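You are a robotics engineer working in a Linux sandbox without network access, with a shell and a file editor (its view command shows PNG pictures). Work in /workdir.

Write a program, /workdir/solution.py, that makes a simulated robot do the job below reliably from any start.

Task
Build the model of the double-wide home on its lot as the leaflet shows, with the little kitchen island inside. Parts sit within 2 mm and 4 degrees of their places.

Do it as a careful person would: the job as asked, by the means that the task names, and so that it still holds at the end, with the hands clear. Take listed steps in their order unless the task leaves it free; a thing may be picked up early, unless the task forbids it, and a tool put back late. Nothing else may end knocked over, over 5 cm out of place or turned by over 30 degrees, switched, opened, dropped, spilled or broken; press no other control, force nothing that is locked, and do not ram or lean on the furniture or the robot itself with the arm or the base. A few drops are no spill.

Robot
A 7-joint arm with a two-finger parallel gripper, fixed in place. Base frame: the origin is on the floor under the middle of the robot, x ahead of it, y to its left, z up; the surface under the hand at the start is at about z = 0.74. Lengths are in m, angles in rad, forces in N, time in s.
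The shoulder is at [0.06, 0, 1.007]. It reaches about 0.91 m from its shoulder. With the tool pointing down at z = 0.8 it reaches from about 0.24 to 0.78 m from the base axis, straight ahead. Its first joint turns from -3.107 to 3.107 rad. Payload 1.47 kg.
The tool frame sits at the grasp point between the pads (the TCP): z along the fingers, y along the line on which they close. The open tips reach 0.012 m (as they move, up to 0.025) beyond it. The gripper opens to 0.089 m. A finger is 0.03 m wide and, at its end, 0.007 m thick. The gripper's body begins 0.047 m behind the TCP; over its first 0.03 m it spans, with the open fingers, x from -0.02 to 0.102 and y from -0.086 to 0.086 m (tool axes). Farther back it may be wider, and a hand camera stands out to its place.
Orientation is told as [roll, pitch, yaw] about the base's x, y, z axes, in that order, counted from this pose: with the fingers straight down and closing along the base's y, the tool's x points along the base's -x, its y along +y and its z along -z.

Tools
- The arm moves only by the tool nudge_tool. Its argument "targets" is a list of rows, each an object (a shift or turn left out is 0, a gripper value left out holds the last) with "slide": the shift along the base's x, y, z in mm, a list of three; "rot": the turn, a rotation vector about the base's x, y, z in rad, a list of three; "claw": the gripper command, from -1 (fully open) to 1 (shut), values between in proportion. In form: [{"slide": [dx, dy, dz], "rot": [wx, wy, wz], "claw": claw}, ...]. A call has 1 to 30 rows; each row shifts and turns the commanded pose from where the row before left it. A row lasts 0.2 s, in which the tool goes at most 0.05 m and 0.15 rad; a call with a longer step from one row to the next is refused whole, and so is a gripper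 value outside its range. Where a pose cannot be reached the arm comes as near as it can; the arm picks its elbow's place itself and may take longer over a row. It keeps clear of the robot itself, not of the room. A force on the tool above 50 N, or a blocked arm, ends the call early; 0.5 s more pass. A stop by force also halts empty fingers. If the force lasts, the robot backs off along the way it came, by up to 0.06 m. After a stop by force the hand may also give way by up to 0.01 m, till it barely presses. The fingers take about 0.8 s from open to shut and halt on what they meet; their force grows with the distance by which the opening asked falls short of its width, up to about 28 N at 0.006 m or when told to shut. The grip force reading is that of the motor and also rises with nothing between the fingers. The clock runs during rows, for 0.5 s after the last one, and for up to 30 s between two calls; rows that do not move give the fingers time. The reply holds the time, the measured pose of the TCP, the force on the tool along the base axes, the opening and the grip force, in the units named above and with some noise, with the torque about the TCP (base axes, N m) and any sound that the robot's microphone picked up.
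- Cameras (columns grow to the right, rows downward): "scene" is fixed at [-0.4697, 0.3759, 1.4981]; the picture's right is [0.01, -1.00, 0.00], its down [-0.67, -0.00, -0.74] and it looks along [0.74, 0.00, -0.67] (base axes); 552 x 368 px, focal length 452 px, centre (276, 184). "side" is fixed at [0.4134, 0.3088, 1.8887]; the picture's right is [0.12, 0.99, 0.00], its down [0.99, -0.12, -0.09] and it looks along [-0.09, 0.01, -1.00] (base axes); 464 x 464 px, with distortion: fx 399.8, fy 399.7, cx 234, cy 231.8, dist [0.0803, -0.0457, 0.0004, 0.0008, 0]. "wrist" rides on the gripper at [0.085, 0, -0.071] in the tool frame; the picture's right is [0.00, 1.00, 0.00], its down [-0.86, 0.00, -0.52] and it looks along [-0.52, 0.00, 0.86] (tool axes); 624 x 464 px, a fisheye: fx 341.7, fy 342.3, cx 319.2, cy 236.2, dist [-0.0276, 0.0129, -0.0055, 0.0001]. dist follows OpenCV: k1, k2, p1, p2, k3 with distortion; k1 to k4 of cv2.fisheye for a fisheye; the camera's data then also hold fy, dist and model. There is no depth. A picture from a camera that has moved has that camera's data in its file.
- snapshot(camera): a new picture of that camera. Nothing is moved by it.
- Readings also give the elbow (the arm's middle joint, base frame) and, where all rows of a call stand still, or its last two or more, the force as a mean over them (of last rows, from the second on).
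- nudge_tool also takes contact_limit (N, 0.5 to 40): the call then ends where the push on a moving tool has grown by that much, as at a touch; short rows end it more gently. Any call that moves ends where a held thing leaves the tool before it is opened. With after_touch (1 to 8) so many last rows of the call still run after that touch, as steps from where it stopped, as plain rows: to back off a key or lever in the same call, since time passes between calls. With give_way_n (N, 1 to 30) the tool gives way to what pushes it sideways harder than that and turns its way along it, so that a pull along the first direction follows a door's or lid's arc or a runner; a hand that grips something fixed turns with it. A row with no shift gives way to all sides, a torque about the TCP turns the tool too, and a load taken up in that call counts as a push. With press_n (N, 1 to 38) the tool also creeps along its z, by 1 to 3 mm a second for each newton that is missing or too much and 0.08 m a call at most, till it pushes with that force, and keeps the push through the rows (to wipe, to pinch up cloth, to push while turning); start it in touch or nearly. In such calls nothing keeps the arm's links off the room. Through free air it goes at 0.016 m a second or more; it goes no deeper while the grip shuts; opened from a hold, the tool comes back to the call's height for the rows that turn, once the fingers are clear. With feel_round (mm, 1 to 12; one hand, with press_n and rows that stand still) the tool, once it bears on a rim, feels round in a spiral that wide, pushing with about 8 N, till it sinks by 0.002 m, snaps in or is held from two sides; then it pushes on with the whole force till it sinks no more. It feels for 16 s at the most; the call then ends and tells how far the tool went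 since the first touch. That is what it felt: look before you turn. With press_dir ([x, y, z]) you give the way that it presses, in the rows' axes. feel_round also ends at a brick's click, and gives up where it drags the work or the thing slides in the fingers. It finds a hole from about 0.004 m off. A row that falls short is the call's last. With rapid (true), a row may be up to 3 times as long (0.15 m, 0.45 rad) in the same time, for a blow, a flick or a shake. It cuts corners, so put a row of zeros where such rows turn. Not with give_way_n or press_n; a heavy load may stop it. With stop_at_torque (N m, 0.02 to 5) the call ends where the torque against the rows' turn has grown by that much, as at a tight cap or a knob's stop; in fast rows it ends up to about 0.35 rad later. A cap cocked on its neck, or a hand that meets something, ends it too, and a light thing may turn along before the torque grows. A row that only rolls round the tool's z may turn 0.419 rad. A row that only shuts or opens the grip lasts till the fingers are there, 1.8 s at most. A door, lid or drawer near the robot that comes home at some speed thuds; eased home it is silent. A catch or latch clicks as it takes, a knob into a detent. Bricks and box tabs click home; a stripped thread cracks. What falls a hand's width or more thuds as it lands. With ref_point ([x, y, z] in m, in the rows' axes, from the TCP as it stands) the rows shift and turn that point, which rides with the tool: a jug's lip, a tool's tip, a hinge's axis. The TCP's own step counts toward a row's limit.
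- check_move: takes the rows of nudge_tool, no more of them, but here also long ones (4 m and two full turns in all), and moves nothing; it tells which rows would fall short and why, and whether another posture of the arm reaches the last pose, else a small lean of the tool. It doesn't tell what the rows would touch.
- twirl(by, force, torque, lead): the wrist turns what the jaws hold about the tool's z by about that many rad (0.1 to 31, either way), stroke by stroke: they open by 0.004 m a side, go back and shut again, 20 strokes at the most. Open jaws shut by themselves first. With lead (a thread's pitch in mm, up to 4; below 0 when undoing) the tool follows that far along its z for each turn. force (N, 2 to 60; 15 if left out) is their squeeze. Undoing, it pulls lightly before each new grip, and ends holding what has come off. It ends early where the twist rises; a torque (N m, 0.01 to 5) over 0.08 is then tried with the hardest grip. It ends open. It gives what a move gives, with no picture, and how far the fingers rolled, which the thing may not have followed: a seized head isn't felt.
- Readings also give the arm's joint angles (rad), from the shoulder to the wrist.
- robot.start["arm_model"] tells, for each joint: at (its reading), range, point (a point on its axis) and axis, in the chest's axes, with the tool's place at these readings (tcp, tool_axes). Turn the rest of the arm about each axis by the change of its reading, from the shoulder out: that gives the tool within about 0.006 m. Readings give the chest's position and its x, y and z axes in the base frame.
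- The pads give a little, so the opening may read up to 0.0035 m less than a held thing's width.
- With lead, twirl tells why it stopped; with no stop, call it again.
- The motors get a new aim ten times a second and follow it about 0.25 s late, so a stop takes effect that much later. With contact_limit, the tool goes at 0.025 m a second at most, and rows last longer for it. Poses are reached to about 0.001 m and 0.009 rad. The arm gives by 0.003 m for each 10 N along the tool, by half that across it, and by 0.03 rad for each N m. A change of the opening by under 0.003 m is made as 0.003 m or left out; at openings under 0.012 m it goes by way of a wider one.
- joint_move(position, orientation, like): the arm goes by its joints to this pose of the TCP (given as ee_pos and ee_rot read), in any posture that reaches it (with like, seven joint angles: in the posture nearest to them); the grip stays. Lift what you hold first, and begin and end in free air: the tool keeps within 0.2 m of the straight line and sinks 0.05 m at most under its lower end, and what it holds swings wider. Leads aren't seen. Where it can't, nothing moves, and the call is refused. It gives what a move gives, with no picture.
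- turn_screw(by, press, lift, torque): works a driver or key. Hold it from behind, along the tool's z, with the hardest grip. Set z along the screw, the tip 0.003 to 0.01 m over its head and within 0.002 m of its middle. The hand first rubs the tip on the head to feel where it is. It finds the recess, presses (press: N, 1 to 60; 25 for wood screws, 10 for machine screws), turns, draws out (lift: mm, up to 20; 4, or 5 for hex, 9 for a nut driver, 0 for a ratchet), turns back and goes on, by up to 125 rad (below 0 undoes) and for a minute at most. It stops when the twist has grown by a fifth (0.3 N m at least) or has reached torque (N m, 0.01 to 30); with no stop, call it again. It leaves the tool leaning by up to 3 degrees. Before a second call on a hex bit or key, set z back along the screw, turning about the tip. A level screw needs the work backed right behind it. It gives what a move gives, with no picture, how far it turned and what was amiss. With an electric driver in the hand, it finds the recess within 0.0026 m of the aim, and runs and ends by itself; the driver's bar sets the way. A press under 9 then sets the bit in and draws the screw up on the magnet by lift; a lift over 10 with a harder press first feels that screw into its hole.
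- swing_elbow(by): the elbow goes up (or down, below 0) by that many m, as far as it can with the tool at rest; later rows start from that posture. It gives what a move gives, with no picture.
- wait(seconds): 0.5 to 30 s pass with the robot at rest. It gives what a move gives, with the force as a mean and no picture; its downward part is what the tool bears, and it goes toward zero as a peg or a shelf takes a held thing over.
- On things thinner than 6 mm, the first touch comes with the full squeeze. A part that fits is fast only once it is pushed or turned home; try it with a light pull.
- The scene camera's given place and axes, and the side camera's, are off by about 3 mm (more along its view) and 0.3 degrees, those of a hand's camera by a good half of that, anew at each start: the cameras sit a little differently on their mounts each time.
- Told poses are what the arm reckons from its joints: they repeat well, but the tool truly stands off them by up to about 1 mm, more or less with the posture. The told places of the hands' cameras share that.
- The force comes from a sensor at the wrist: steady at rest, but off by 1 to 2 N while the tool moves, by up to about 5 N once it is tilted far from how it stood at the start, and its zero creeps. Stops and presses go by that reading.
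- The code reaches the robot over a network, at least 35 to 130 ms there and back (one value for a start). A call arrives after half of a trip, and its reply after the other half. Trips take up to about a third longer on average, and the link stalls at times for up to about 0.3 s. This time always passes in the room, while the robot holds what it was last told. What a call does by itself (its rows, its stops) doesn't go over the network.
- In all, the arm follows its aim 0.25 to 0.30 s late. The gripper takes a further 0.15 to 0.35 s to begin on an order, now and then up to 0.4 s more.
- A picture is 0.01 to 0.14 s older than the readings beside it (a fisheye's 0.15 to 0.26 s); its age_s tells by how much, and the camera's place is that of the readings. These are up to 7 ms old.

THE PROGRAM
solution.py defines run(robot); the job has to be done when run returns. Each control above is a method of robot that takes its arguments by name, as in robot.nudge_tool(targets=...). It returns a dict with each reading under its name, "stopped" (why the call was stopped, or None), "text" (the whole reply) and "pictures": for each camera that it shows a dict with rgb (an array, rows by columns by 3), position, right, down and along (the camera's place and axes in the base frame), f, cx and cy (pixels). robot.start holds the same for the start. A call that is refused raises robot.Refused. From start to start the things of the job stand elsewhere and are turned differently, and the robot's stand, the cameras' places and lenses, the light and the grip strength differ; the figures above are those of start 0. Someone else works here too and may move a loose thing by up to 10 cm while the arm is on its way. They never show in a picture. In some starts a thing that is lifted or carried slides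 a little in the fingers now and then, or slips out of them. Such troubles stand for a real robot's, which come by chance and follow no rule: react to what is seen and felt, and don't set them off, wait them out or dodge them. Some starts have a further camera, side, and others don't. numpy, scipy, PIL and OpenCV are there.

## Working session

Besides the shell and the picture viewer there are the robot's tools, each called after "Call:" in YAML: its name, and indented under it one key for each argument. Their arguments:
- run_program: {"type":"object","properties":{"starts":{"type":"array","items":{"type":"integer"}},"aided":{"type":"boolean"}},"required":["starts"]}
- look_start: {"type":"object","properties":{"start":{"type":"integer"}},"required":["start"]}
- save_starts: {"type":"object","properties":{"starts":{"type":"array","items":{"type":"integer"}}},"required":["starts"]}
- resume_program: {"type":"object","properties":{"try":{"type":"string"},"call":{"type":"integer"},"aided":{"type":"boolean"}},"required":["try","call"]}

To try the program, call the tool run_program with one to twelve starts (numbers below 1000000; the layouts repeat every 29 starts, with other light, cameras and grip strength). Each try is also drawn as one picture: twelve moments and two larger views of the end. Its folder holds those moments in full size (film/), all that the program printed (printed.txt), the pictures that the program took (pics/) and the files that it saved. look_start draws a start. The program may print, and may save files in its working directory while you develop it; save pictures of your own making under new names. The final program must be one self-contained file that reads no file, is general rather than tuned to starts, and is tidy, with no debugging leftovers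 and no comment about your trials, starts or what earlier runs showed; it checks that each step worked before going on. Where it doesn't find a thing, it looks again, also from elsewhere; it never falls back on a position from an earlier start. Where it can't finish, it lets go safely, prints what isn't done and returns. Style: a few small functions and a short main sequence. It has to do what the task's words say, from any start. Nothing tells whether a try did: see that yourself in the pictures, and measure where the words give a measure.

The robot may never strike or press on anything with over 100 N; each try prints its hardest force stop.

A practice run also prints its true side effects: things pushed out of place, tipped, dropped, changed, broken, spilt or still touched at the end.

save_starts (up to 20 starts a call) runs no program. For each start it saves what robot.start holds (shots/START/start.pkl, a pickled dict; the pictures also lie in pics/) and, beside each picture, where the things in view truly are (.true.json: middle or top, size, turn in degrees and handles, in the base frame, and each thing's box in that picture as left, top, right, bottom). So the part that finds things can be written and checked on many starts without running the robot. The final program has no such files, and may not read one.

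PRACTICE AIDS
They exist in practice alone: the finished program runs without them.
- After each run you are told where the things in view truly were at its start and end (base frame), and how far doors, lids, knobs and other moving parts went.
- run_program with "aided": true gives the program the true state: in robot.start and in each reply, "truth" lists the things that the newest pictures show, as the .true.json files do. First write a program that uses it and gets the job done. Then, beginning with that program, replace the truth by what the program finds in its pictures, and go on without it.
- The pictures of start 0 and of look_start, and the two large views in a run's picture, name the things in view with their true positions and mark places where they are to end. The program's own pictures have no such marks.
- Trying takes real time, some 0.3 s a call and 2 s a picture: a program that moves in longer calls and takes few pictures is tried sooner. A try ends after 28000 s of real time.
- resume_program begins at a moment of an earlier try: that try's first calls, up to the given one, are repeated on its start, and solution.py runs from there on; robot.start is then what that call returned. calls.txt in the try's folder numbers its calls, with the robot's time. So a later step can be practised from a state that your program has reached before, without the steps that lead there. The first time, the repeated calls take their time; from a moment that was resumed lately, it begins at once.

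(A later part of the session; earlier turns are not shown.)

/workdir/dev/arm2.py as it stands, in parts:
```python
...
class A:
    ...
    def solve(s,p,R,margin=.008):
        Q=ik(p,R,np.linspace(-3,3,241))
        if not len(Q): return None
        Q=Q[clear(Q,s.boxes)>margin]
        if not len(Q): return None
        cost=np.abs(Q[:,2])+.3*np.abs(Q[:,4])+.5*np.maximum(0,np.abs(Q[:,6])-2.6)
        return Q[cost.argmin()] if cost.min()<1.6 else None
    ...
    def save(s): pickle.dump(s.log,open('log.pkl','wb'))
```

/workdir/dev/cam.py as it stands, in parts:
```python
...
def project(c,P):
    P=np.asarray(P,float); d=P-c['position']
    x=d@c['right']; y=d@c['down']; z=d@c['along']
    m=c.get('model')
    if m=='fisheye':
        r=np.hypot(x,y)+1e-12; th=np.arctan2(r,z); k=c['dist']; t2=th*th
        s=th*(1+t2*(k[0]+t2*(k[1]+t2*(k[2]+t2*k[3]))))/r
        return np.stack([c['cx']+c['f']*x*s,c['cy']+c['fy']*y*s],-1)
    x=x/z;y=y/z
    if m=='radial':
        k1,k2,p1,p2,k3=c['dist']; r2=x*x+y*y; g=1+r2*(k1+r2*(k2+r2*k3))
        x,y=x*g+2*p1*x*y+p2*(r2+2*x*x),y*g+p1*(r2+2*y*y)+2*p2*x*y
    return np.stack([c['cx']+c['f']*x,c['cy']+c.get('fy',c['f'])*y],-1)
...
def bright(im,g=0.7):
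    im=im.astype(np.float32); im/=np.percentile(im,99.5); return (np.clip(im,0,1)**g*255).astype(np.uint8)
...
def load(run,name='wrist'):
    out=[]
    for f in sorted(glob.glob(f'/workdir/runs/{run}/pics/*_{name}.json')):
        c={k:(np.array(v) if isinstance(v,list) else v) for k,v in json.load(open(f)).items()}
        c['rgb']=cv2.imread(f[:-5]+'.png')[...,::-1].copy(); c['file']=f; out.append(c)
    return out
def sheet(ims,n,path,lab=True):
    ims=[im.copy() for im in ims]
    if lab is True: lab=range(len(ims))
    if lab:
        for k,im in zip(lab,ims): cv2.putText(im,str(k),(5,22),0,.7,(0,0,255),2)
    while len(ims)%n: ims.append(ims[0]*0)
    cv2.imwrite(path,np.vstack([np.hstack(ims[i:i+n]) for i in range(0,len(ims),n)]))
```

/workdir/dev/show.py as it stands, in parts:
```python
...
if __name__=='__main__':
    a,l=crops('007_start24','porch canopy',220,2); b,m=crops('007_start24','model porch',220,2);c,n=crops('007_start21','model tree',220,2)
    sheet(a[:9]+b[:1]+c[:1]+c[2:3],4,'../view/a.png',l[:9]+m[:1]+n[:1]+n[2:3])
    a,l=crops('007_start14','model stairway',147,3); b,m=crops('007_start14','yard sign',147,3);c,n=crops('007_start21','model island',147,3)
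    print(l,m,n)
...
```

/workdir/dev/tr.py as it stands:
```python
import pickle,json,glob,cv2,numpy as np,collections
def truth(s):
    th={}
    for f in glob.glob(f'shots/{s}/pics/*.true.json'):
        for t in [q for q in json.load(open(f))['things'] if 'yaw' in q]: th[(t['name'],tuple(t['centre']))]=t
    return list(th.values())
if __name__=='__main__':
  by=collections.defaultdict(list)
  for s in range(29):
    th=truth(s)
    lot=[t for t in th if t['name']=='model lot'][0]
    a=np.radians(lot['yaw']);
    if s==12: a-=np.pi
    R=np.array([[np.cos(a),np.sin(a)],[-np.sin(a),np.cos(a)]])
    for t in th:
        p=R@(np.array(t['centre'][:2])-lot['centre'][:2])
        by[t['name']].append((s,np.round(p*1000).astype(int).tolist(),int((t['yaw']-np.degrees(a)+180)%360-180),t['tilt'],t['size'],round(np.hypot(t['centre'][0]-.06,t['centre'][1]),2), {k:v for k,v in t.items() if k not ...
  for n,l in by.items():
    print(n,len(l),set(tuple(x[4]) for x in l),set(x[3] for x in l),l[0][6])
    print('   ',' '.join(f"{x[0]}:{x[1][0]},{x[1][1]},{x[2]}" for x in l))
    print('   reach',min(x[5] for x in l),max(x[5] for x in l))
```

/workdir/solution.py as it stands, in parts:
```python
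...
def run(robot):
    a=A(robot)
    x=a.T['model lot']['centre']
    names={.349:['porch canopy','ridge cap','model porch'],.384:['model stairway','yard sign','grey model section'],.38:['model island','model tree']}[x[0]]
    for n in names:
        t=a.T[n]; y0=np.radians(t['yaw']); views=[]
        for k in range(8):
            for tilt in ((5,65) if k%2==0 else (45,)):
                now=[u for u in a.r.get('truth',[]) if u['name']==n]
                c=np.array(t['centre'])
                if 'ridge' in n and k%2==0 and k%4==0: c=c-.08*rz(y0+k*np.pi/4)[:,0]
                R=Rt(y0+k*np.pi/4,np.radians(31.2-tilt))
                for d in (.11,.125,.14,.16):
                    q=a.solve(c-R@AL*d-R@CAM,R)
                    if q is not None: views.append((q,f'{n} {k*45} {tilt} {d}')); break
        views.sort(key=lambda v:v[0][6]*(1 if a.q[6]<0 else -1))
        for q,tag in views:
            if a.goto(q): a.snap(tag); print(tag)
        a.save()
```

View /workdir/view/a.png

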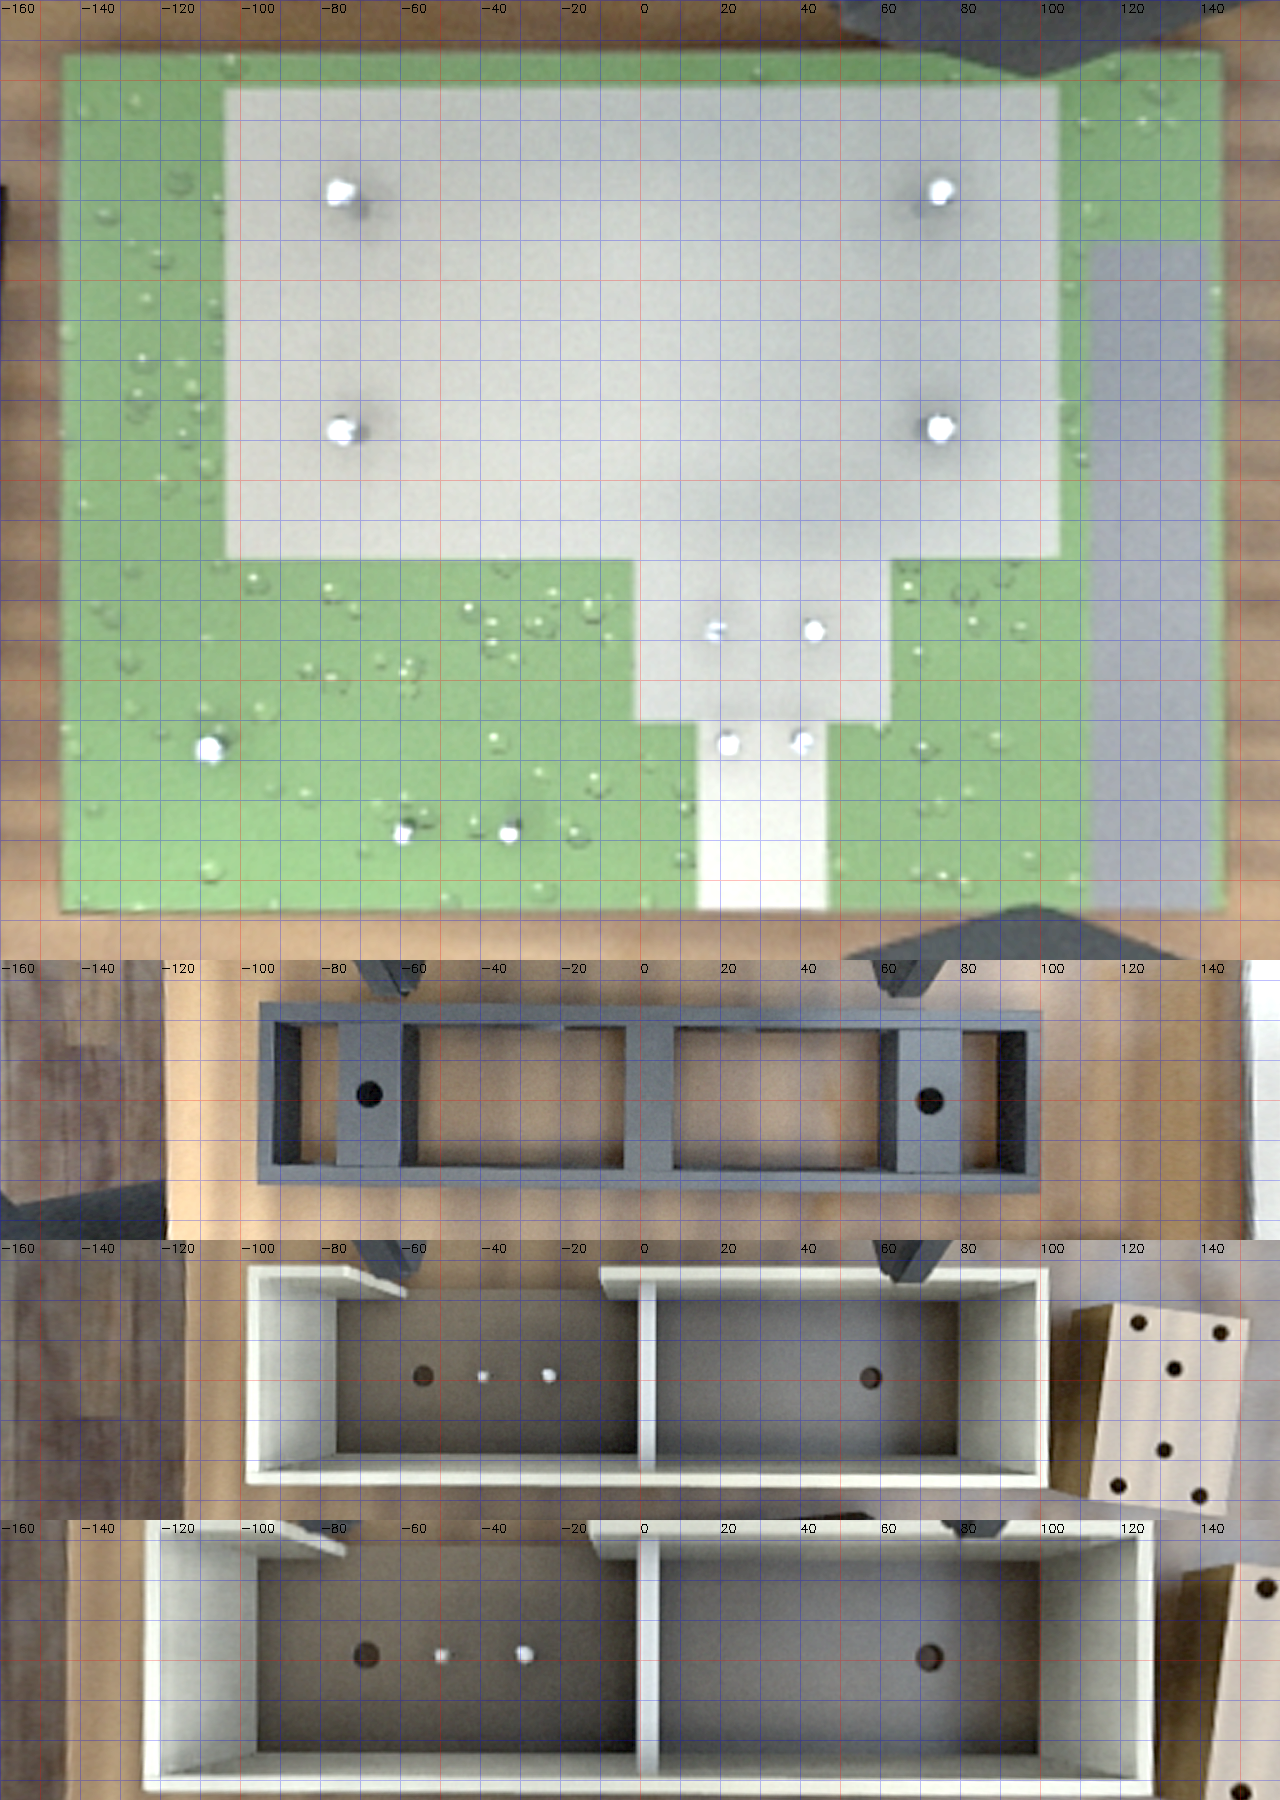

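```bash
cd /workdir/dev; cat > vis.py <<'E'
import numpy as np, cv2, itertools
from scipy.spatial import ConvexHull
from scipy.spatial.transform import Rotation as Rot
def frame(p=(0,0,0),R=np.eye(3)):
    T=np.eye(4); T[:3,:3]=R; T[:3,3]=p; return T
def twist(v): return frame(v[:3],Rot.from_rotvec(v[3:6]).as_matrix())
def flat(x,y,z=0,yaw=0): return twist([x,y,z,0,0,yaw])
def apply(T,P): return P@T[:3,:3].T+T[:3,3]
inv=np.linalg.inv
def unit(v): return v/(np.linalg.norm(v,axis=-1,keepdims=True)+1e-12)
def box(x0,x1,y0,y1,z0,z1): return np.array(list(itertools.product((x0,x1),(y0,y1),(z0,z1))),float)
def ring(x,y,z,r,n=20):
    a=np.arange(n)*2*np.pi/n; return np.stack([x+r*np.cos(a),y+r*np.sin(a),z+0*a],1)
def lathe(x,y,*zr): return np.vstack([ring(x,y,z,r) for z,r in zr])
def bar(x0,x1,*yz): return np.array([(x,y,z) for x in(x0,x1) for y,z in yz],float)
def patch(x0,x1,y0,y1,z): return np.array([(x0,y0,z),(x1,y0,z),(x1,y1,z),(x0,y1,z)],float)
class Solid:
    def __init__(s,V):
        h=ConvexHull(V); s.V=V; s.planes=h.equations[np.unique(h.equations.round(4)+0.,axis=0,return_index=True)[1]]
        s.edges=[]
        for f,(tri,nb) in enumerate(zip(h.simplices,h.neighbors)):
            for k in range(3):
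                a,b=h.equations[f,:3],h.equations[nb[k],:3]
                if nb[k]>f and a@b<.9995: s.edges.append((tri[k-1],tri[k-2],a,b))
    def depth(s,P): return -(P@s.planes[:,:3].T+s.planes[:,3]).max(-1)
    def hides(s,P,eye,slack=.15):
        d=eye-P; a=P@s.planes[:,:3].T+s.planes[:,3]+slack; b=d@s.planes[:,:3].T
        t=-a/np.where(np.abs(b)<1e-9,1e-9,b)
        return np.where(b<0,t,0).max(1).clip(0)<np.where(b>=0,t,1).min(1).clip(None,1)
class Shape:
    def __init__(s,solids,marks=(),step=2.):
        s.solids=[Solid(V) for V in solids]; s.V=np.vstack([*solids,*marks]); rows=[]; o=0
        for S in s.solids:
            rows+=[(o+i,o+j,a,b) for i,j,a,b in S.edges]; o+=len(S.V)
        for M in marks:
            n=unit(np.cross(M[1]-M[0],M[2]-M[1])); rows+=[(o+i,o+(i+1)%len(M),n,n) for i in range(len(M))]; o+=len(M)
        out=[]
        for i,j,a,b in rows:
            n=max(1,round(np.linalg.norm(s.V[i]-s.V[j])/step)); out+=[(i,j,(k+.5)/n,*a,*b) for k in range(n)]
        out=np.array(out); s.i,s.j,s.t=out[:,0].astype(int),out[:,1].astype(int),out[:,2:3]; s.a,s.b=out[:,3:6],out[:,6:]
        P=s.points(s.V); c=(s.a*s.b).sum(1,keepdims=True); u,v=unit(s.a-c*s.b),unit(s.b-c*s.a)
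        fill=[np.any([S.depth(P+.2*d)>0 for S in s.solids],0) for d in(u-v*0+-.5*s.b,v-.5*s.a,unit(s.a+s.b))]
        n=np.sum(fill,0); keep=(c[:,0]>.9999)|(n==0)|(n==2)
        s.concave=(n==2)[keep]
        for k in 'ijtab': setattr(s,k,getattr(s,k)[keep])
        s.P=s.points(s.V); s.D=unit(s.V[s.j]-s.V[s.i]); c=(s.a*s.b).sum(1); s.smooth=(c>.9)&(c<.9999)
    def points(s,V): return V[s.i]*(1-s.t)+V[s.j]*s.t
    def hides(s,P,eye,slack=.15): return np.any([S.hides(P,eye,slack) for S in s.solids],0)
    def seen(s,eye):
        d=unit(eye-s.P); a,b=(d*s.a).sum(1),(d*s.b).sum(1)
        ok=np.where(s.smooth,a*b<0,(np.maximum(a,b)>.05)|s.concave)
        ok[ok]=~s.hides(s.P[ok],eye); return ok
def finger_tip(w): return 59.1+np.sqrt(55**2-(w/2-9)**2)+61-150
def hand(w):
    t=finger_tip(w); y=w/2; out=[]
    for s in(-1,1):
        out.append(bar(-16,16,(s*y,t),(s*(y+8),t),(s*y,t-42),(s*(y+20),t-42)))
        out.append(bar(-19,19,(s*(y+2),t-36),(s*(y+20),t-36),(s*(y+36),t-58),(s*(y+30),t-72),(s*10,-90),(s*10,-70)))
    out.append(box(-38,38,-52,52,-150,-62))
    return [Solid(V) for V in out]
class Pic:
    def __init__(s,c,read=None):
        s.c=c; s.T=frame(np.array(c['position'])*1000,np.stack([c['right'],c['down'],c['along']],1)); s.T[:3,:3]=Rot.from_matrix(s.T[:3,:3]).as_matrix()
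        s.img=c['rgb'].astype(np.float32); s.w=read['opening']*1000 if read else 88.8; s.hand=hand(s.w)
    def project(s,P):
        c=s.c; x,y,z=P[...,0],P[...,1],P[...,2]; r=np.hypot(x,y)+1e-9; th=np.arctan2(r,z); k=c['dist']; t2=th*th
        g=th*(1+t2*(k[0]+t2*(k[1]+t2*(k[2]+t2*k[3]))))/r
        return np.stack([c['cx']+c['f']*x*g,c['cy']+c['fy']*y*g],-1)
    def sample(s,uv):
        uv=uv.astype(np.float32); f=uv.reshape(len(uv),-1,2)
        return cv2.remap(s.img,f,None,cv2.INTER_CUBIC,borderMode=cv2.BORDER_REPLICATE).reshape(*uv.shape[:-1],3)
MOUNT=frame([85,0,-70.3],np.array([[0,1,0],[-.8557,0,-.5175],[-.5175,0,.8557]]).T)
def visible(pic,sh,C,others=()):
    "C: part -> camera"
    ok=sh.seen(inv(C)[:3,3]); Q=apply(C,sh.P); uv=pic.project(Q)
    ok&=(uv[:,0]>8)&(uv[:,0]<615)&(uv[:,1]>8)&(uv[:,1]<420)&(np.hypot(uv[:,0]-319,uv[:,1]-236)<345)
    for S in pic.hand: ok[ok]=~S.hides(apply(MOUNT,Q[ok]),MOUNT[:3,3],-2.5)
    for o,Co in others: ok[ok]=~o.hides(apply(inv(Co),Q[ok]),inv(Co)[:3,3],-.0)
    return np.flatnonzero(ok)
def match(pic,P,D,reach):
    uv=pic.project(P); t=unit(pic.project(P+.1*D)-uv); n=t[:,::-1]*[1,-1]
    o=np.arange(-reach-1.5,reach+1.6,.5)
    g=pic.sample(uv[:,None,None]+o[:,None,None]*n[:,None,None]+np.array([-1.5,0,1.5])[:,None]*t[:,None,None]).mean(2)
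    m=np.linalg.norm(g[:,2:]-g[:,:-2],axis=2); o=o[1:-1]
    pk=(m[:,1:-1]>=m[:,:-2])&(m[:,1:-1]>m[:,2:])
    k=(pk*m[:,1:-1]*np.exp(-.5*(o[1:-1]/(.6*reach))**2)).argmax(1)+1; r=np.arange(len(k))
    a,b,c=m[r,k-1],m[r,k],m[r,k+1]
    off=o[k]+.25*(a-c)/np.minimum(a-2*b+c,-1e-6); b=b*pk[r,k-1]
    return uv+n*np.clip(off,-reach-1,reach+1)[:,None],n,b*b/(b*b+36)
E
cat > models.py <<'E'
from vis import *
def lot(h=10,sx=104,sy0=-19.5,sy1=98.5,px0=-2,px1=62,py=-60.5,wx0=14,wx1=46,dx0=112,dx1=142,dy=60,gx=70,gy0=11.5,gy1=67.5,gr=3,gh=30,gc=2,gt=1.5,ox=30,od=12,oy=-37,orr=2.2,oh=18,tx=30,td=9,ty=-65,tr=2,th=17,nx=-45,nd=13,ny=-86,nr=2,nh=17,ex=-104,ey=-66,er=3,eh=19,sc=1.5,st=1,zs=0.):
    S=[box(-145,145,-107.5,107.5,0,h)]
    S+=[lathe(x,y,(h,gr),(gh-gc,gr),(gh,gt)) for x in(-gx,gx) for y in(gy0,gy1)]
    for x,y,r,z in [(ox-od,oy,orr,oh),(ox+od,oy,orr,oh),(tx-td,ty,tr,th),(tx+td,ty,tr,th),(nx-nd,ny,nr,nh),(nx+nd,ny,nr,nh),(ex,ey,er,eh)]:
        S.append(lathe(x,y,(h,r),(z-sc,r),(z,r-st)))
    z=h+zs
    M=[np.array([(x,y,z) for x,y in[(-sx,sy0),(px0,sy0),(px0,py),(wx0,py),(wx0,-107.5),(wx1,-107.5),(wx1,py),(px1,py),(px1,sy0),(sx,sy0),(sx,sy1),(-sx,sy1)]])[np.r_[8:12,0:8]],patch(dx0,dx1,-107.5,dy,z)]
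    return S,M
def chassis(L=98,W=23,h=12,rw=19,e=94,m=6,a=62,b=78,hx=70,hr=3.3):
    S=[box(-L,L,s*rw,s*W,0,h) for s in(-1,1)]+[box(x0,x1,-rw,rw,0,h) for x0,x1 in[(-L,-e),(-b,-a),(-m,m),(a,b),(e,L)]]
    return S,[ring(x,0,h,hr) for x in(-hx,hx)]
def section(s,L,W,h,f,t,p,g0,g1,hx,hr,hy):
    S=[box(-L,L,-W,W,0,f),box(-L,L,-s*W,-s*(W-t),f,h),box(-L,g0,s*W,s*(W-t),f,h),box(g1,L,s*W,s*(W-t),f,h)]
    S+=[box(x0,x1,t-W,W-t,f,h) for x0,x1 in[(-L,t-L),(-p,p),(L-t,L)]]
    return S,[ring(x,hy,f,hr) for x in(-hx,hx)]
def cream(L=100,W=27.5,h=40,f=4,t=3,p=2,g0=-75,g1=-12,hx=70,hr=3.3,hy=0.,ix=-40,idx=10,iy=0.,ir=1.6,ih=9,ic=1,it=.8):
    S,M=section(1,L,W,h,f,t,p,g0,g1,hx,hr,hy)
    return S+[lathe(x,iy,(f,ir),(ih-ic,ir),(ih,it)) for x in(ix-idx,ix+idx)],M
def grey(L=100,W=27.5,h=40,f=4,t=3,p=2,g0=-75,g1=-12,hx=70,hr=3.3,hy=0.,c0=-58,c1=-2.01,cy=14,ch=16):
    S,M=section(-1,L,W,h,f,t,p,g0,g1,hx,hr,hy)
    return S+[box(c0,c1,cy,W-t,f,ch)],M
def roof(L,gi,y0,y1,zb,gz0,gz1,ry0,ry1,rz0,rz1,rt,px,py0,py1,by1,bz):
    S=[bar(s*gi,s*L,(y0,zb),(y1,zb),(y1,gz1),(y0,gz0)) for s in(-1,1)]
    S+=[bar(-gi,gi,(ry0,rz0),(ry1,rz1),(ry1,rz1-rt),(ry0,rz0-rt)),box(-gi,gi,ry0+1,by1,zb,bz),box(-px,px,py0,py1,0,zb)]
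    return S
def cooler(L=104,gi=102,y0=-29.5,y1=29.5,zb=4,gz0=7,gz1=24,ry0=-29.5,ry1=24,rz0=7,rz1=22,rt=3,px=96,py0=-20,py1=24,by1=29,bz=6.5,cx=9,cy0=-8,cy1=8,cz=31):
    return roof(L,gi,y0,y1,zb,gz0,gz1,ry0,ry1,rz0,rz1,rt,px,py0,py1,by1,bz)+[box(-cx,cx,cy0,cy1,12,cz)],[]
def chimney(L=104,gi=102,y0=-29.5,y1=29.5,zb=4,gz0=7,gz1=24,ry0=-29.5,ry1=24,rz0=7,rz1=22,rt=3,px=96,py0=-20,py1=24,by1=29,bz=6.5,cx=6,cy0=-6,cy1=6,cz=36,m=3):
    c=(cy0+cy1)/2
    return roof(L,gi,y0,y1,zb,gz0,gz1,ry0,ry1,rz0,rz1,rt,px,py0,py1,by1,bz)+[box(-cx,cx,cy0,cy1,12,cz)],[patch(-m,m,c-m,c+m,cz)]
def ridge(L=100.5,W=9,z0=15,z1=22,z2=25,kl=99,kw=6):
    return [bar(-L,L,(-W,z0),(W,z0),(W,z1),(0,z2),(-W,z1)),box(-kl,kl,-kw,kw,0,z0)],[]
def island(L=18,W=6.5,h=13,z=11.5,l=17,w=5.5):
    return [box(-L,L,-W,W,z,h),box(-l,l,-w,w,0,z)],[]
def porch(L=29,W=20,h=16,ax=23,ay0=-15,ay1=7,ar=2.4,bx=12,by=0.,br=2.4):
    return [box(-L,L,-W,W,0,h)],[ring(x,y,h,ar) for x in(-ax,ax) for y in(ay0,ay1)]+[ring(x,by,h,br) for x in(-bx,bx)]
def stairway(L=15,W=12,h=12,y1=0.,y2=-6,h1=8,h2=4,hx=9,hy=6,hr=2.3):
    return [box(-L,L,y1,W,0,h),box(-L,L,y2,y1,0,h1),box(-L,L,-W,y2,0,h2)],[ring(x,hy,h,hr) for x in(-hx,hx)]
def canopy(L=28,W=15.5,h=56,z=47,ax=23,ay0=-11,ay1=11,r=2,c=1.,rt=1.3):
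    return [box(-L,L,-W,W,z,h)]+[lathe(x,y,(0,rt),(c,r),(z,r)) for x in(-ax,ax) for y in(ay0,ay1)],[]
def tree(br=14,bh=8,tr=4,z0=20,r0=13,z1=28,r1=16,z2=50,r2=17,z3=68,r3=10,z4=76,r4=2):
    return [lathe(0,0,(0,br),(bh,br)),lathe(0,0,(bh,tr),(z0,tr)),lathe(0,0,(z0,r0),(z1,r1),(z2,r2),(z3,r3),(z4,r4))],[]
def sign(L=21,W=7,b=8,l=20,w=3,h=36,z0=10,z1=27,m=19.5):
    lab=np.array([(-m,-w,z0),(m,-w,z0),(m,-w,z1),(-m,-w,z1)])
    return [box(-L,L,-W,W,0,b),box(-l,l,-w,w,b,h)],[lab,lab*[-1,-1,1]]
NAMES={'model lot':lot,'model chassis':chassis,'cream model section':cream,'grey model section':grey,'cooler roof':cooler,'chimney roof':chimney,'ridge cap':ridge,'model island':island,'model porch':porch,'model stairway':stairway,'porch canopy':canopy,'model tree':tree,'yard sign':sign}
E
cat > fitdim.py <<'E'
import pickle,inspect,json,sys,os
from models import *
import cam as cm
from tr import truth
from scipy.optimize import least_squares
np.set_printoptions(suppress=True,linewidth=170,precision=2)
def data(run):
    s=int(run.split('start')[1]); os.chdir('/workdir'); th=truth(s); os.chdir('dev')
    if run=='005_start11':
        L=cm.load(run)[1:]; tags=['model lot']*17+['model chassis']*9+['cream model section']*9
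        return [(t,Pic(c),th) for t,c in zip(tags,L)]
    L=pickle.load(open(f'../runs/{run}/log.pkl','rb'))
    return [([n for n in NAMES if l['tag'].startswith(n)][0],Pic(l['cam'],l['read']),l['truth']) for l in L]
def tpose(t): return flat(t['centre'][0]*1000,t['centre'][1]*1000,740,np.radians(t['yaw']))
def defaults(f): return {k:v.default for k,v in inspect.signature(f).parameters.items()}
def verts(f,p):
    S,M=f(**p); return np.vstack(S+M)
def fit(run,name,idx=None,fixed=(),he=None,over={},show=None,crop=None,zoom=2,n=3,its=(6,5,4,3,2.5,2,1.5,1.5)):
    D=data(run); V=[(i,p,th) for i,(t,p,th) in enumerate(D) if (t==name if idx is None else i in idx)]
    f=NAMES[name]; p0={**defaults(f),**over}; keys=[k for k in p0 if k not in fixed]
    T0=tpose([t for t in V[0][2] if t['name']==name][0]); nk=len(keys)
    x=np.zeros(nk+12+6*len(V)); 
    if he is not None: x[nk+6:nk+12]=he
    x0=x.copy()
    sig=np.r_[[1.5]*nk,[2,2,.5,.002,.002,.02],([1.5]*3+[.003]*3) if he is None else ([.2]*3+[.0005]*3),([.3]*3+[.0007]*3)*len(V)]
    par=lambda x:{**p0,**{k:p0[k]+x[i] for i,k in enumerate(keys)}}
    Cs=lambda x:[inv(p.T@twist(x[nk+6:nk+12])@twist(x[nk+12+6*k:nk+18+6*k]))@T0@twist(x[nk:nk+6]) for k,(i,p,th) in enumerate(V)]
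    sh=Shape(*f(**p0),step=1.5); oth={m:Shape(*g()) for m,g in NAMES.items() if m!='model lot'}
    for it,reach in enumerate(its):
        Vx=verts(f,par(x)); P=sh.points(Vx); ms=[]
        for (i,p,th),C in zip(V,Cs(x)):
            o=[(oth[t['name']],C@inv(T0)@tpose(t)) for t in th if t['name'] in oth and t['name']!=name]
            v=visible(p,sh,C,o); q,nn,w=match(p,apply(C,P[v]),sh.D[v]@C[:3,:3].T,reach) if len(v) else (np.zeros((0,2)),np.zeros((0,2)),np.zeros(0)); ms.append((v,q,nn,w))
        def res(x):
            P=sh.points(verts(f,par(x)))
            return np.concatenate([((p.project(apply(C,P[v]))-q)*nn).sum(1) for (i,p,th),C,(v,q,nn,w) in zip(V,Cs(x),ms)])
        w=np.concatenate([m[3] for m in ms]); r=res(x); J=np.stack([(res(x+np.eye(len(x))[k]*sig[k]*.01)-r)/.01 for k in range(len(x))],1)
        s=sig.copy(); pr=np.ones(len(x)); 
        if it<2: pr[:nk]=400
        d=np.zeros(len(x))
        for _ in range(6):
            W=w/(1+((r+J@d)/(reach*.25))**2)*1.
            H=J.T@(J*W[:,None])+np.diag(pr); d=-np.linalg.solve(H,J.T@(W*r)+pr*(x-x0)/sig)
        x=x+d*sig
    sd=np.sqrt(np.diag(inv(H)))*sig; pp=par(x)
    print(name,run,'median res %.2f'%np.median(np.abs(r[w>.5])),'pose',x[nk:nk+3],np.degrees(x[nk+3:nk+6]),'he',x[nk+6:nk+9],x[nk+9:nk+12]*1000)
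    print('  ',', '.join(f'{k}={pp[k]:.2f}'+('' if sd[i]<.15 else f'(±{sd[i]:.1f})') for i,k in enumerate(keys)))
    pv=x[nk+12:].reshape(-1,6); print('   per-view rms',pv[:,:3].std(0),pv[:,3:].std(0)*1000)
    ims=[];lab=[];P=sh.points(verts(f,pp))
    for (i,p,th),C,m in zip(V,Cs(x),ms):
        if show is not None and i not in show or len(m[0])<10: continue
        uv=p.project(apply(C,P[m[0]])); c=(uv.min(0)+uv.max(0))/2; cw,ch=crop or (300,200)
        im=cv2.resize(cv2.getRectSubPix(cm.bright(p.c['rgb'][...,::-1],.6),(cw,ch),tuple(map(float,c))),None,fx=zoom,fy=zoom,interpolation=cv2.INTER_CUBIC)
        for u in uv: cv2.circle(im,tuple(np.round((((u-c)+[cw/2,ch/2])*zoom-.5)*4).astype(int)),3,(0,0,255),-1,cv2.LINE_AA,2)
        ims.append(cv2.rotate(im,cv2.ROTATE_180)); lab.append(i)
    return x[nk+6:nk+12],ims,lab,pp
E
cat > f1.py <<'E'
from fitdim import *
he,ims,lab,pp=fit('005_start11','model lot',show=[3,12,14,11],crop=(400,280))
he2,i2,l2,pp=fit('005_start11','model chassis',he=he,show=[21],crop=(400,280))
he2,i3,l3,pp=fit('005_start11','cream model section',he=he,show=[30],crop=(400,280))
cm.sheet(ims+i2+i3,2,'../view/a.png',lab+l2+l3); np.save('he11.npy',he)
E
time python3 f1.py
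```

```text
model lot 005_start11 median res 0.21 pose [ 0.32  1.53 -1.99] [-0.01 -0.05  0.22] he [ 1.44  0.48 -3.39] [ 1.7   0.49 -2.94]
   h=15.73, sx=104.14, sy0=-19.12, sy1=98.87, px0=-1.99, px1=62.22, py=-60.27, wx0=13.99, wx1=46.20, dx0=111.94, dx1=145.00, dy=59.66, gx=70.66, gy0=12.43, gy1=68.08, gr=2.90, gh=34.19, gc=1.49, gt=1.79, ox=30.19, od=12.12, oy=-36.67, orr=2.09, oh=22.75, tx=30.25, td=9.12, ty=-64.47, tr=2.08, th=22.71, nx=-45.45, nd=13.11, ny=-86.12, nr=2.09, nh=22.81, ex=-106.14, ey=-65.92, er=2.93, eh=22.50, sc=0.07, st=-0.03, zs=0.12
   per-view rms [0.54 0.45 0.63] [0.6  0.43 0.43]
model chassis 005_start11 median res 0.22 pose [0.73 0.14 2.03] [-0.05 -0.03 -0.53] he [ 1.43  0.34 -2.88] [ 1.12  0.79 -3.08]
   L=98.55, W=23.09, h=11.77, rw=18.17, e=94.62, m=6.07, a=62.44, b=78.47, hx=70.45, hr=3.35
   per-view rms [0.41 0.33 0.41] [0.36 0.39 0.46]
cream model section 005_start11 median res 0.19 pose [0.37 0.41 1.62] [-0.18 -0.04 -0.09] he [ 1.21  0.33 -2.82] [ 1.45  1.24 -2.96]
   L=100.64, W=27.46, h=39.88, f=4.76, t=3.04, p=2.05, g0=-75.46, g1=-12.03, hx=70.29, hr=3.32, hy=0.04, ix=-40.14, idx=9.96, iy=0.22, ir=1.63, ih=9.03, ic=0.19, it=1.71
   per-view rms [0.65 0.35 0.32] [0.29 0.68 0.75]
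real	0m12.746s
user	0m17.513s
sys	0m0.352s
```

View /workdir/view/a.png

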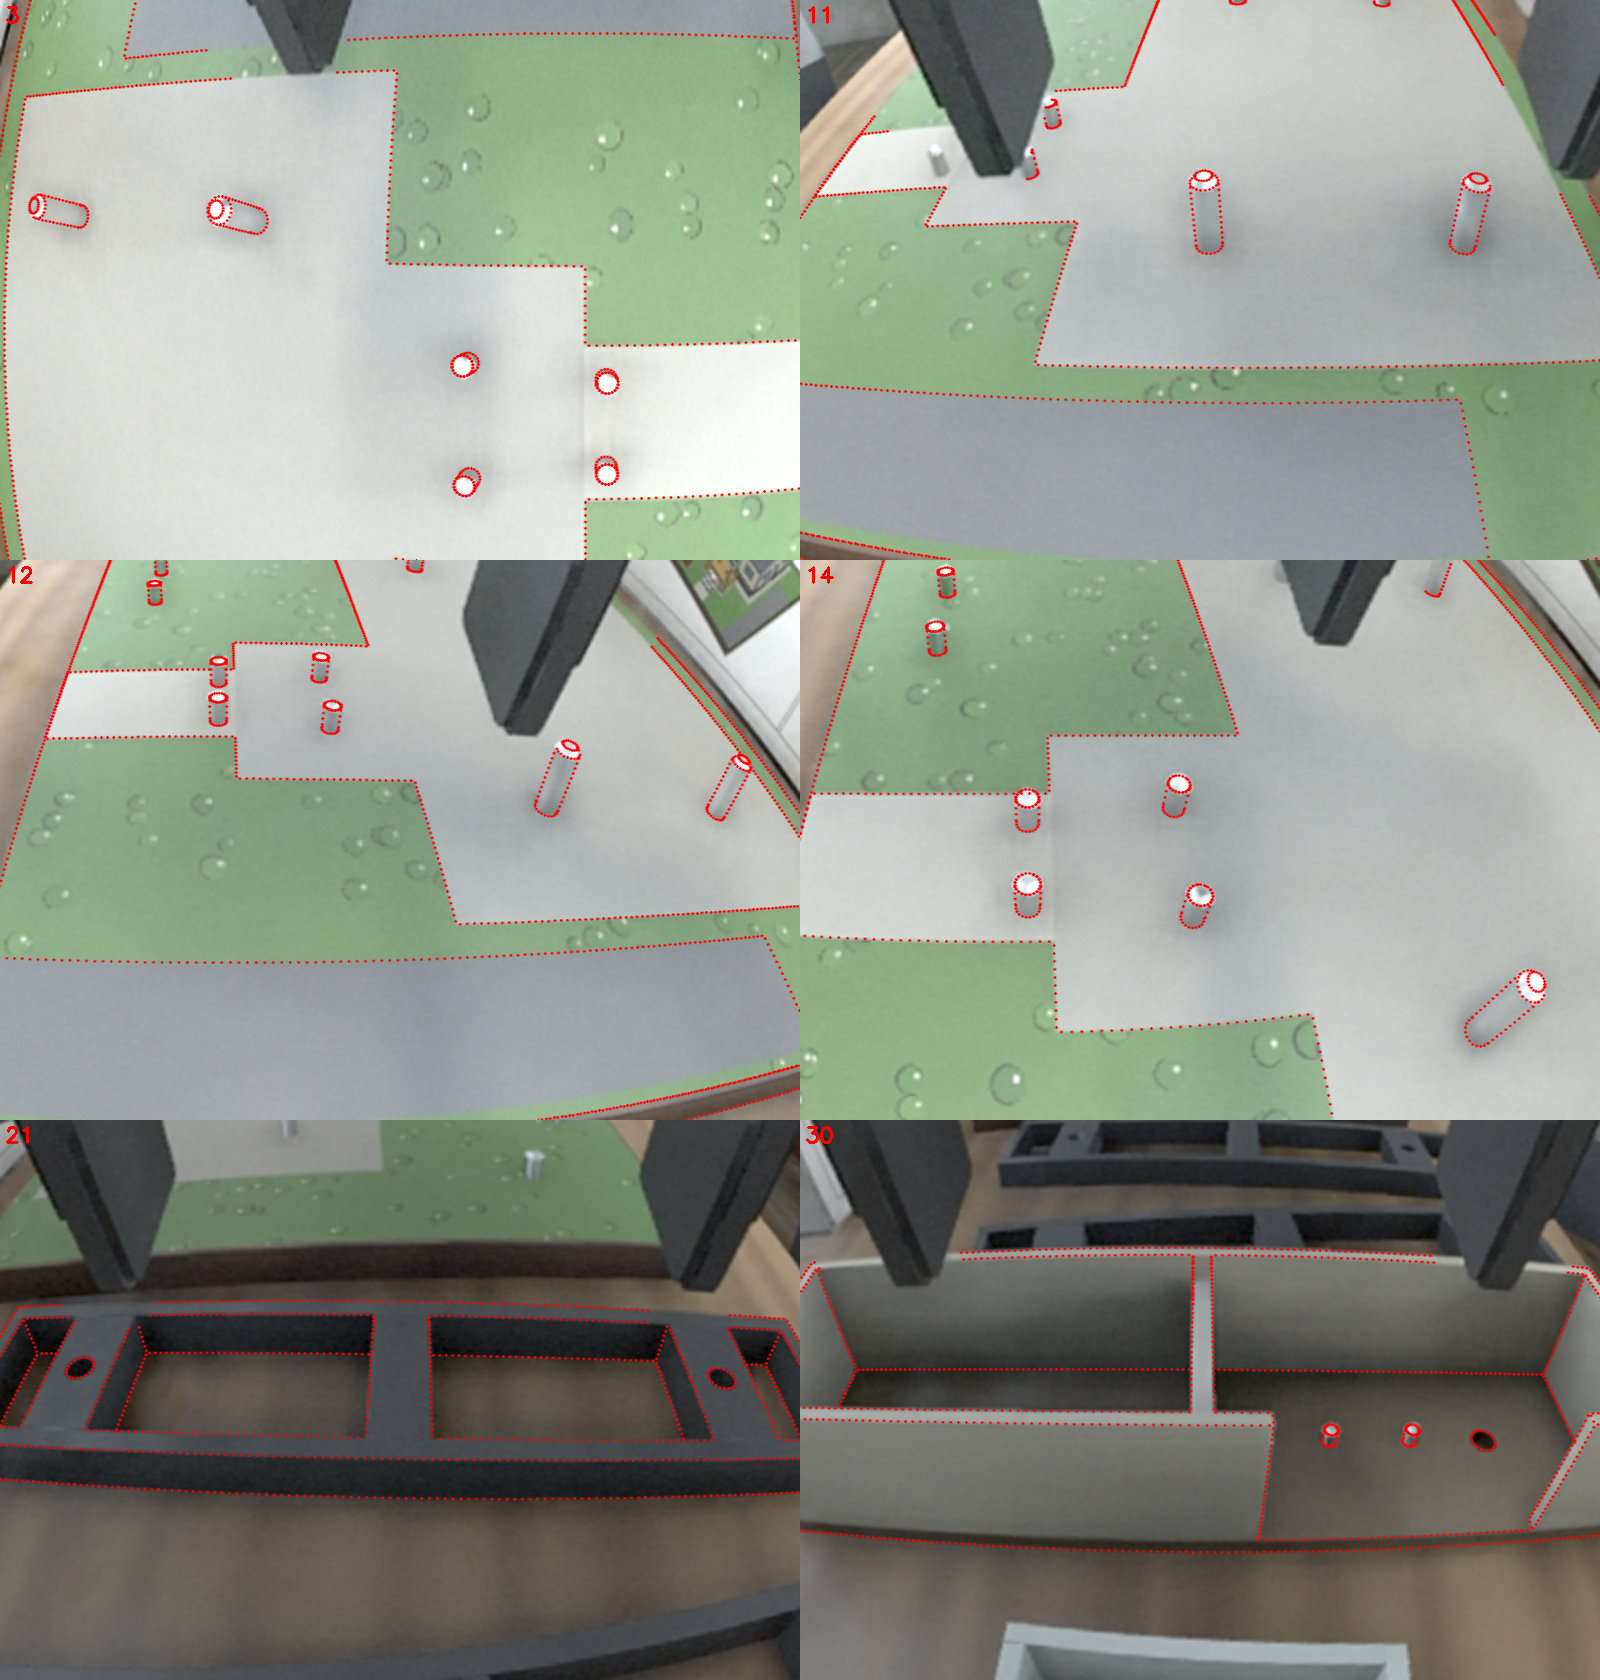

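```bash
cd /workdir/dev; cat > f1.py <<'E'
from fitdim import *
he,ims,lab,pp=fit('005_start11','model chassis',fixed=['L','W','h'])
he,ims,lab,pp=fit('005_start11','cream model section',fixed=['L','W','h'],over=dict(f=5))
he,ims,lab,pp=fit('005_start11','model lot',he=he,fixed=['gx'],over=dict(h=12,dx1=142,gy0=12,gy1=68,oh=20,th=20,nh=20,eh=20,ex=-105))
he14,i1,l1,pp=fit('007_start14','grey model section',fixed=['L','W','h'],over=dict(f=5),show=[20,22],crop=(300,200))
_,i2,l2,pp=fit('007_start14','yard sign',he=he14,show=[6])
_,i3,l3,pp=fit('007_start14','model stairway',he=he14,show=[2])
he24,i4,l4,pp=fit('007_start24','porch canopy',idx=range(11),show=[1,3])
_,i5,l5,pp=fit('007_start24','model porch',he=he24,show=[18])
_,i6,l6,pp=fit('007_start24','ridge cap',he=he24,show=[13,12],crop=(300,200))
he21,i7,l7,pp=fit('007_start21','model island',show=[5])
_,i8,l8,pp=fit('007_start21','model tree',show=[8,10])
cm.sheet(i1+i2+i3+i4+i5+i6+i7+i8,3,'../view/a.png',l1+l2+l3+l4+l5+l6+l7+l8)
E
time python3 f1.py
```

```text
model chassis 005_start11 median res 0.24 pose [ 0.72 -0.22  0.55] [-0.1  -0.03 -0.48] he [ 1.29 -0.5  -0.88] [-0.27  1.57 -3.82]
   rw=18.10, e=94.20, m=6.02, a=62.17, b=78.08, hx=70.12, hr=3.34
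   per-view rms [0.25 0.17 0.42] [0.18 0.27 0.39]
cream model section 005_start11 median res 0.26 pose [0.36 0.07 0.06] [-0.17 -0.01  0.01] he [ 0.88 -0.58 -0.77] [-0.04  2.86 -4.63]
   f=5.23, t=3.13, p=2.02, g0=-75.03, g1=-11.93, hx=69.84, hr=3.31, hy=0.04, ix=-39.90, idx=9.93, iy=0.24, ir=1.65, ih=9.36, ic=0.20, it=1.73
   per-view rms [0.38 0.18 0.41] [0.27 0.68 0.65]
model lot 005_start11 median res 0.26 pose [-0.09  1.57 -2.62] [-0.01 -0.01  0.34] he [ 1.16 -0.4  -1.33] [ 1.33  1.88 -4.74]
   h=14.26(±0.2), sx=103.91, sy0=-19.20, sy1=98.62, px0=-2.02, px1=62.03, py=-60.26, wx0=13.90, wx1=46.05, dx0=111.66, dx1=144.64, dy=59.50, gy0=12.26, gy1=67.65, gr=2.70, gh=31.74(±0.2), gc=0.15, gt=2.75, ox=30.01, od=12.09, oy=-36.74, orr=2.04, oh=21.44(±0.2), tx=30.09, td=9.10, ty=-64.48, tr=2.03, th=21.43(±0.2), nx=-45.45, nd=13.09, ny=-86.10, nr=2.07, nh=21.49(±0.2), ex=-106.05, ey=-65.92, er=2.92, eh=21.15(±0.2), sc=0.10, st=-0.06, zs=0.37
   per-view rms [0.44 0.43 0.57] [0.55 0.47 0.56]
grey model section 007_start14 median res 0.25 pose [-1.35  0.19 -0.36] [0.03 0.08 0.39] he [-1.11 -0.29  1.25] [-4.84  2.78  1.88]
   f=5.15, t=3.02, p=1.76, g0=-74.90, g1=-12.37, hx=69.95, hr=3.36, hy=0.15, c0=-57.40(±0.2), c1=-2.23(±0.2), cy=14.09, ch=15.42
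   per-view rms [0.43 0.48 0.6 ] [0.4  0.73 0.68]
yard sign 007_start14 median res 0.33 pose [ 0.61  0.01 -0.27] [ 0.04  0.04 -0.27] he [-1.31 -0.33  1.27] [-4.88  2.69  1.91]
   L=21.03, W=7.01, b=8.70, l=21.02, w=2.79, h=35.97, z0=10.25, z1=27.43, m=20.22
   per-view rms [0.28 0.51 0.1 ] [0.31 0.2  0.08]
model stairway 007_start14 median res 0.16 pose [ 0.72 -0.49  0.11] [-0.01  0.01 -0.17] he [-1.41 -0.23  1.25] [-4.88  2.51  1.9 ]
   L=14.97, W=11.87, h=11.68, y1=0.21, y2=-5.89, h1=7.70, h2=3.73, hx=9.04, hy=5.13, hr=2.49
   per-view rms [0.24 0.48 0.06] [0.42 0.21 0.02]
porch canopy 007_start24 median res 0.28 pose [0.06 0.29 0.2 ] [-0.01  0.08  0.13] he [ 0.33 -1.03 -0.05] [-0.54  1.01 -0.05]
   L=27.42(±0.2), W=15.15, h=55.40(±0.4), z=46.81(±0.4), ax=23.86, ay0=-12.01, ay1=11.88, r=2.12, c=0.83(±0.3), rt=1.37(±0.3)
   per-view rms [0.46 0.46 0.2 ] [0.3  0.36 0.07]
model porch 007_start24 median res 0.16 pose [ 1.19  0.14 -0.24] [-0.07  0.06  0.13] he [ 0.4  -1.05 -0.11] [-0.53  1.07 -0.04]
   L=28.88, W=19.98, h=15.72, ax=23.02(±0.2), ay0=-16.40(±0.2), ay1=7.56(±0.2), ar=2.20, bx=11.95, by=-0.00, br=2.42
   per-view rms [0.14 0.18 0.33] [0.21 0.11 0.09]
ridge cap 007_start24 median res 0.19 pose [ 0.35 -0.74  0.19] [-0.01 -0.06 -0.22] he [ 0.27 -0.84 -0.02] [-0.55  1.16 -0.23]
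   L=99.73(±0.2), W=8.92, z0=14.24, z1=21.88, z2=24.87, kl=100.51(±0.2), kw=3.90
   per-view rms [0.27 0.43 0.15] [0.29 0.5  0.5 ]
model island 007_start21 median res 0.16 pose [-0.43  1.52 -0.51] [-0.01  0.02 -0.03] he [0.86 0.64 0.53] [-1.28  4.24  0.18]
   L=17.69(±0.2), W=6.21, h=12.30(±0.2), z=12.35(±0.2), l=16.47(±0.2), w=5.82
   per-view rms [0.42 0.27 0.03] [0.23 0.31 0.02]
model tree 007_start21 median res 0.42 pose [-0.26 -0.56  0.03] [ 0.   -0.   -2.08] he [1.52 0.71 0.93] [-3.04  2.62  0.98]
   br=14.76, bh=10.00(±0.2), tr=3.38(±0.2), z0=23.75(±0.4), r0=15.50(±0.2), z1=27.71(±0.4), r1=18.10(±0.2), z2=49.56(±0.4), r2=17.92, z3=65.36(±0.5), r3=11.79(±0.2), z4=76.48(±0.6), r4=0.97
   per-view rms [0.21 0.24 0.14] [0.17 0.13 0.03]
real	0m20.125s
user	0m29.972s
sys	0m0.372s
```

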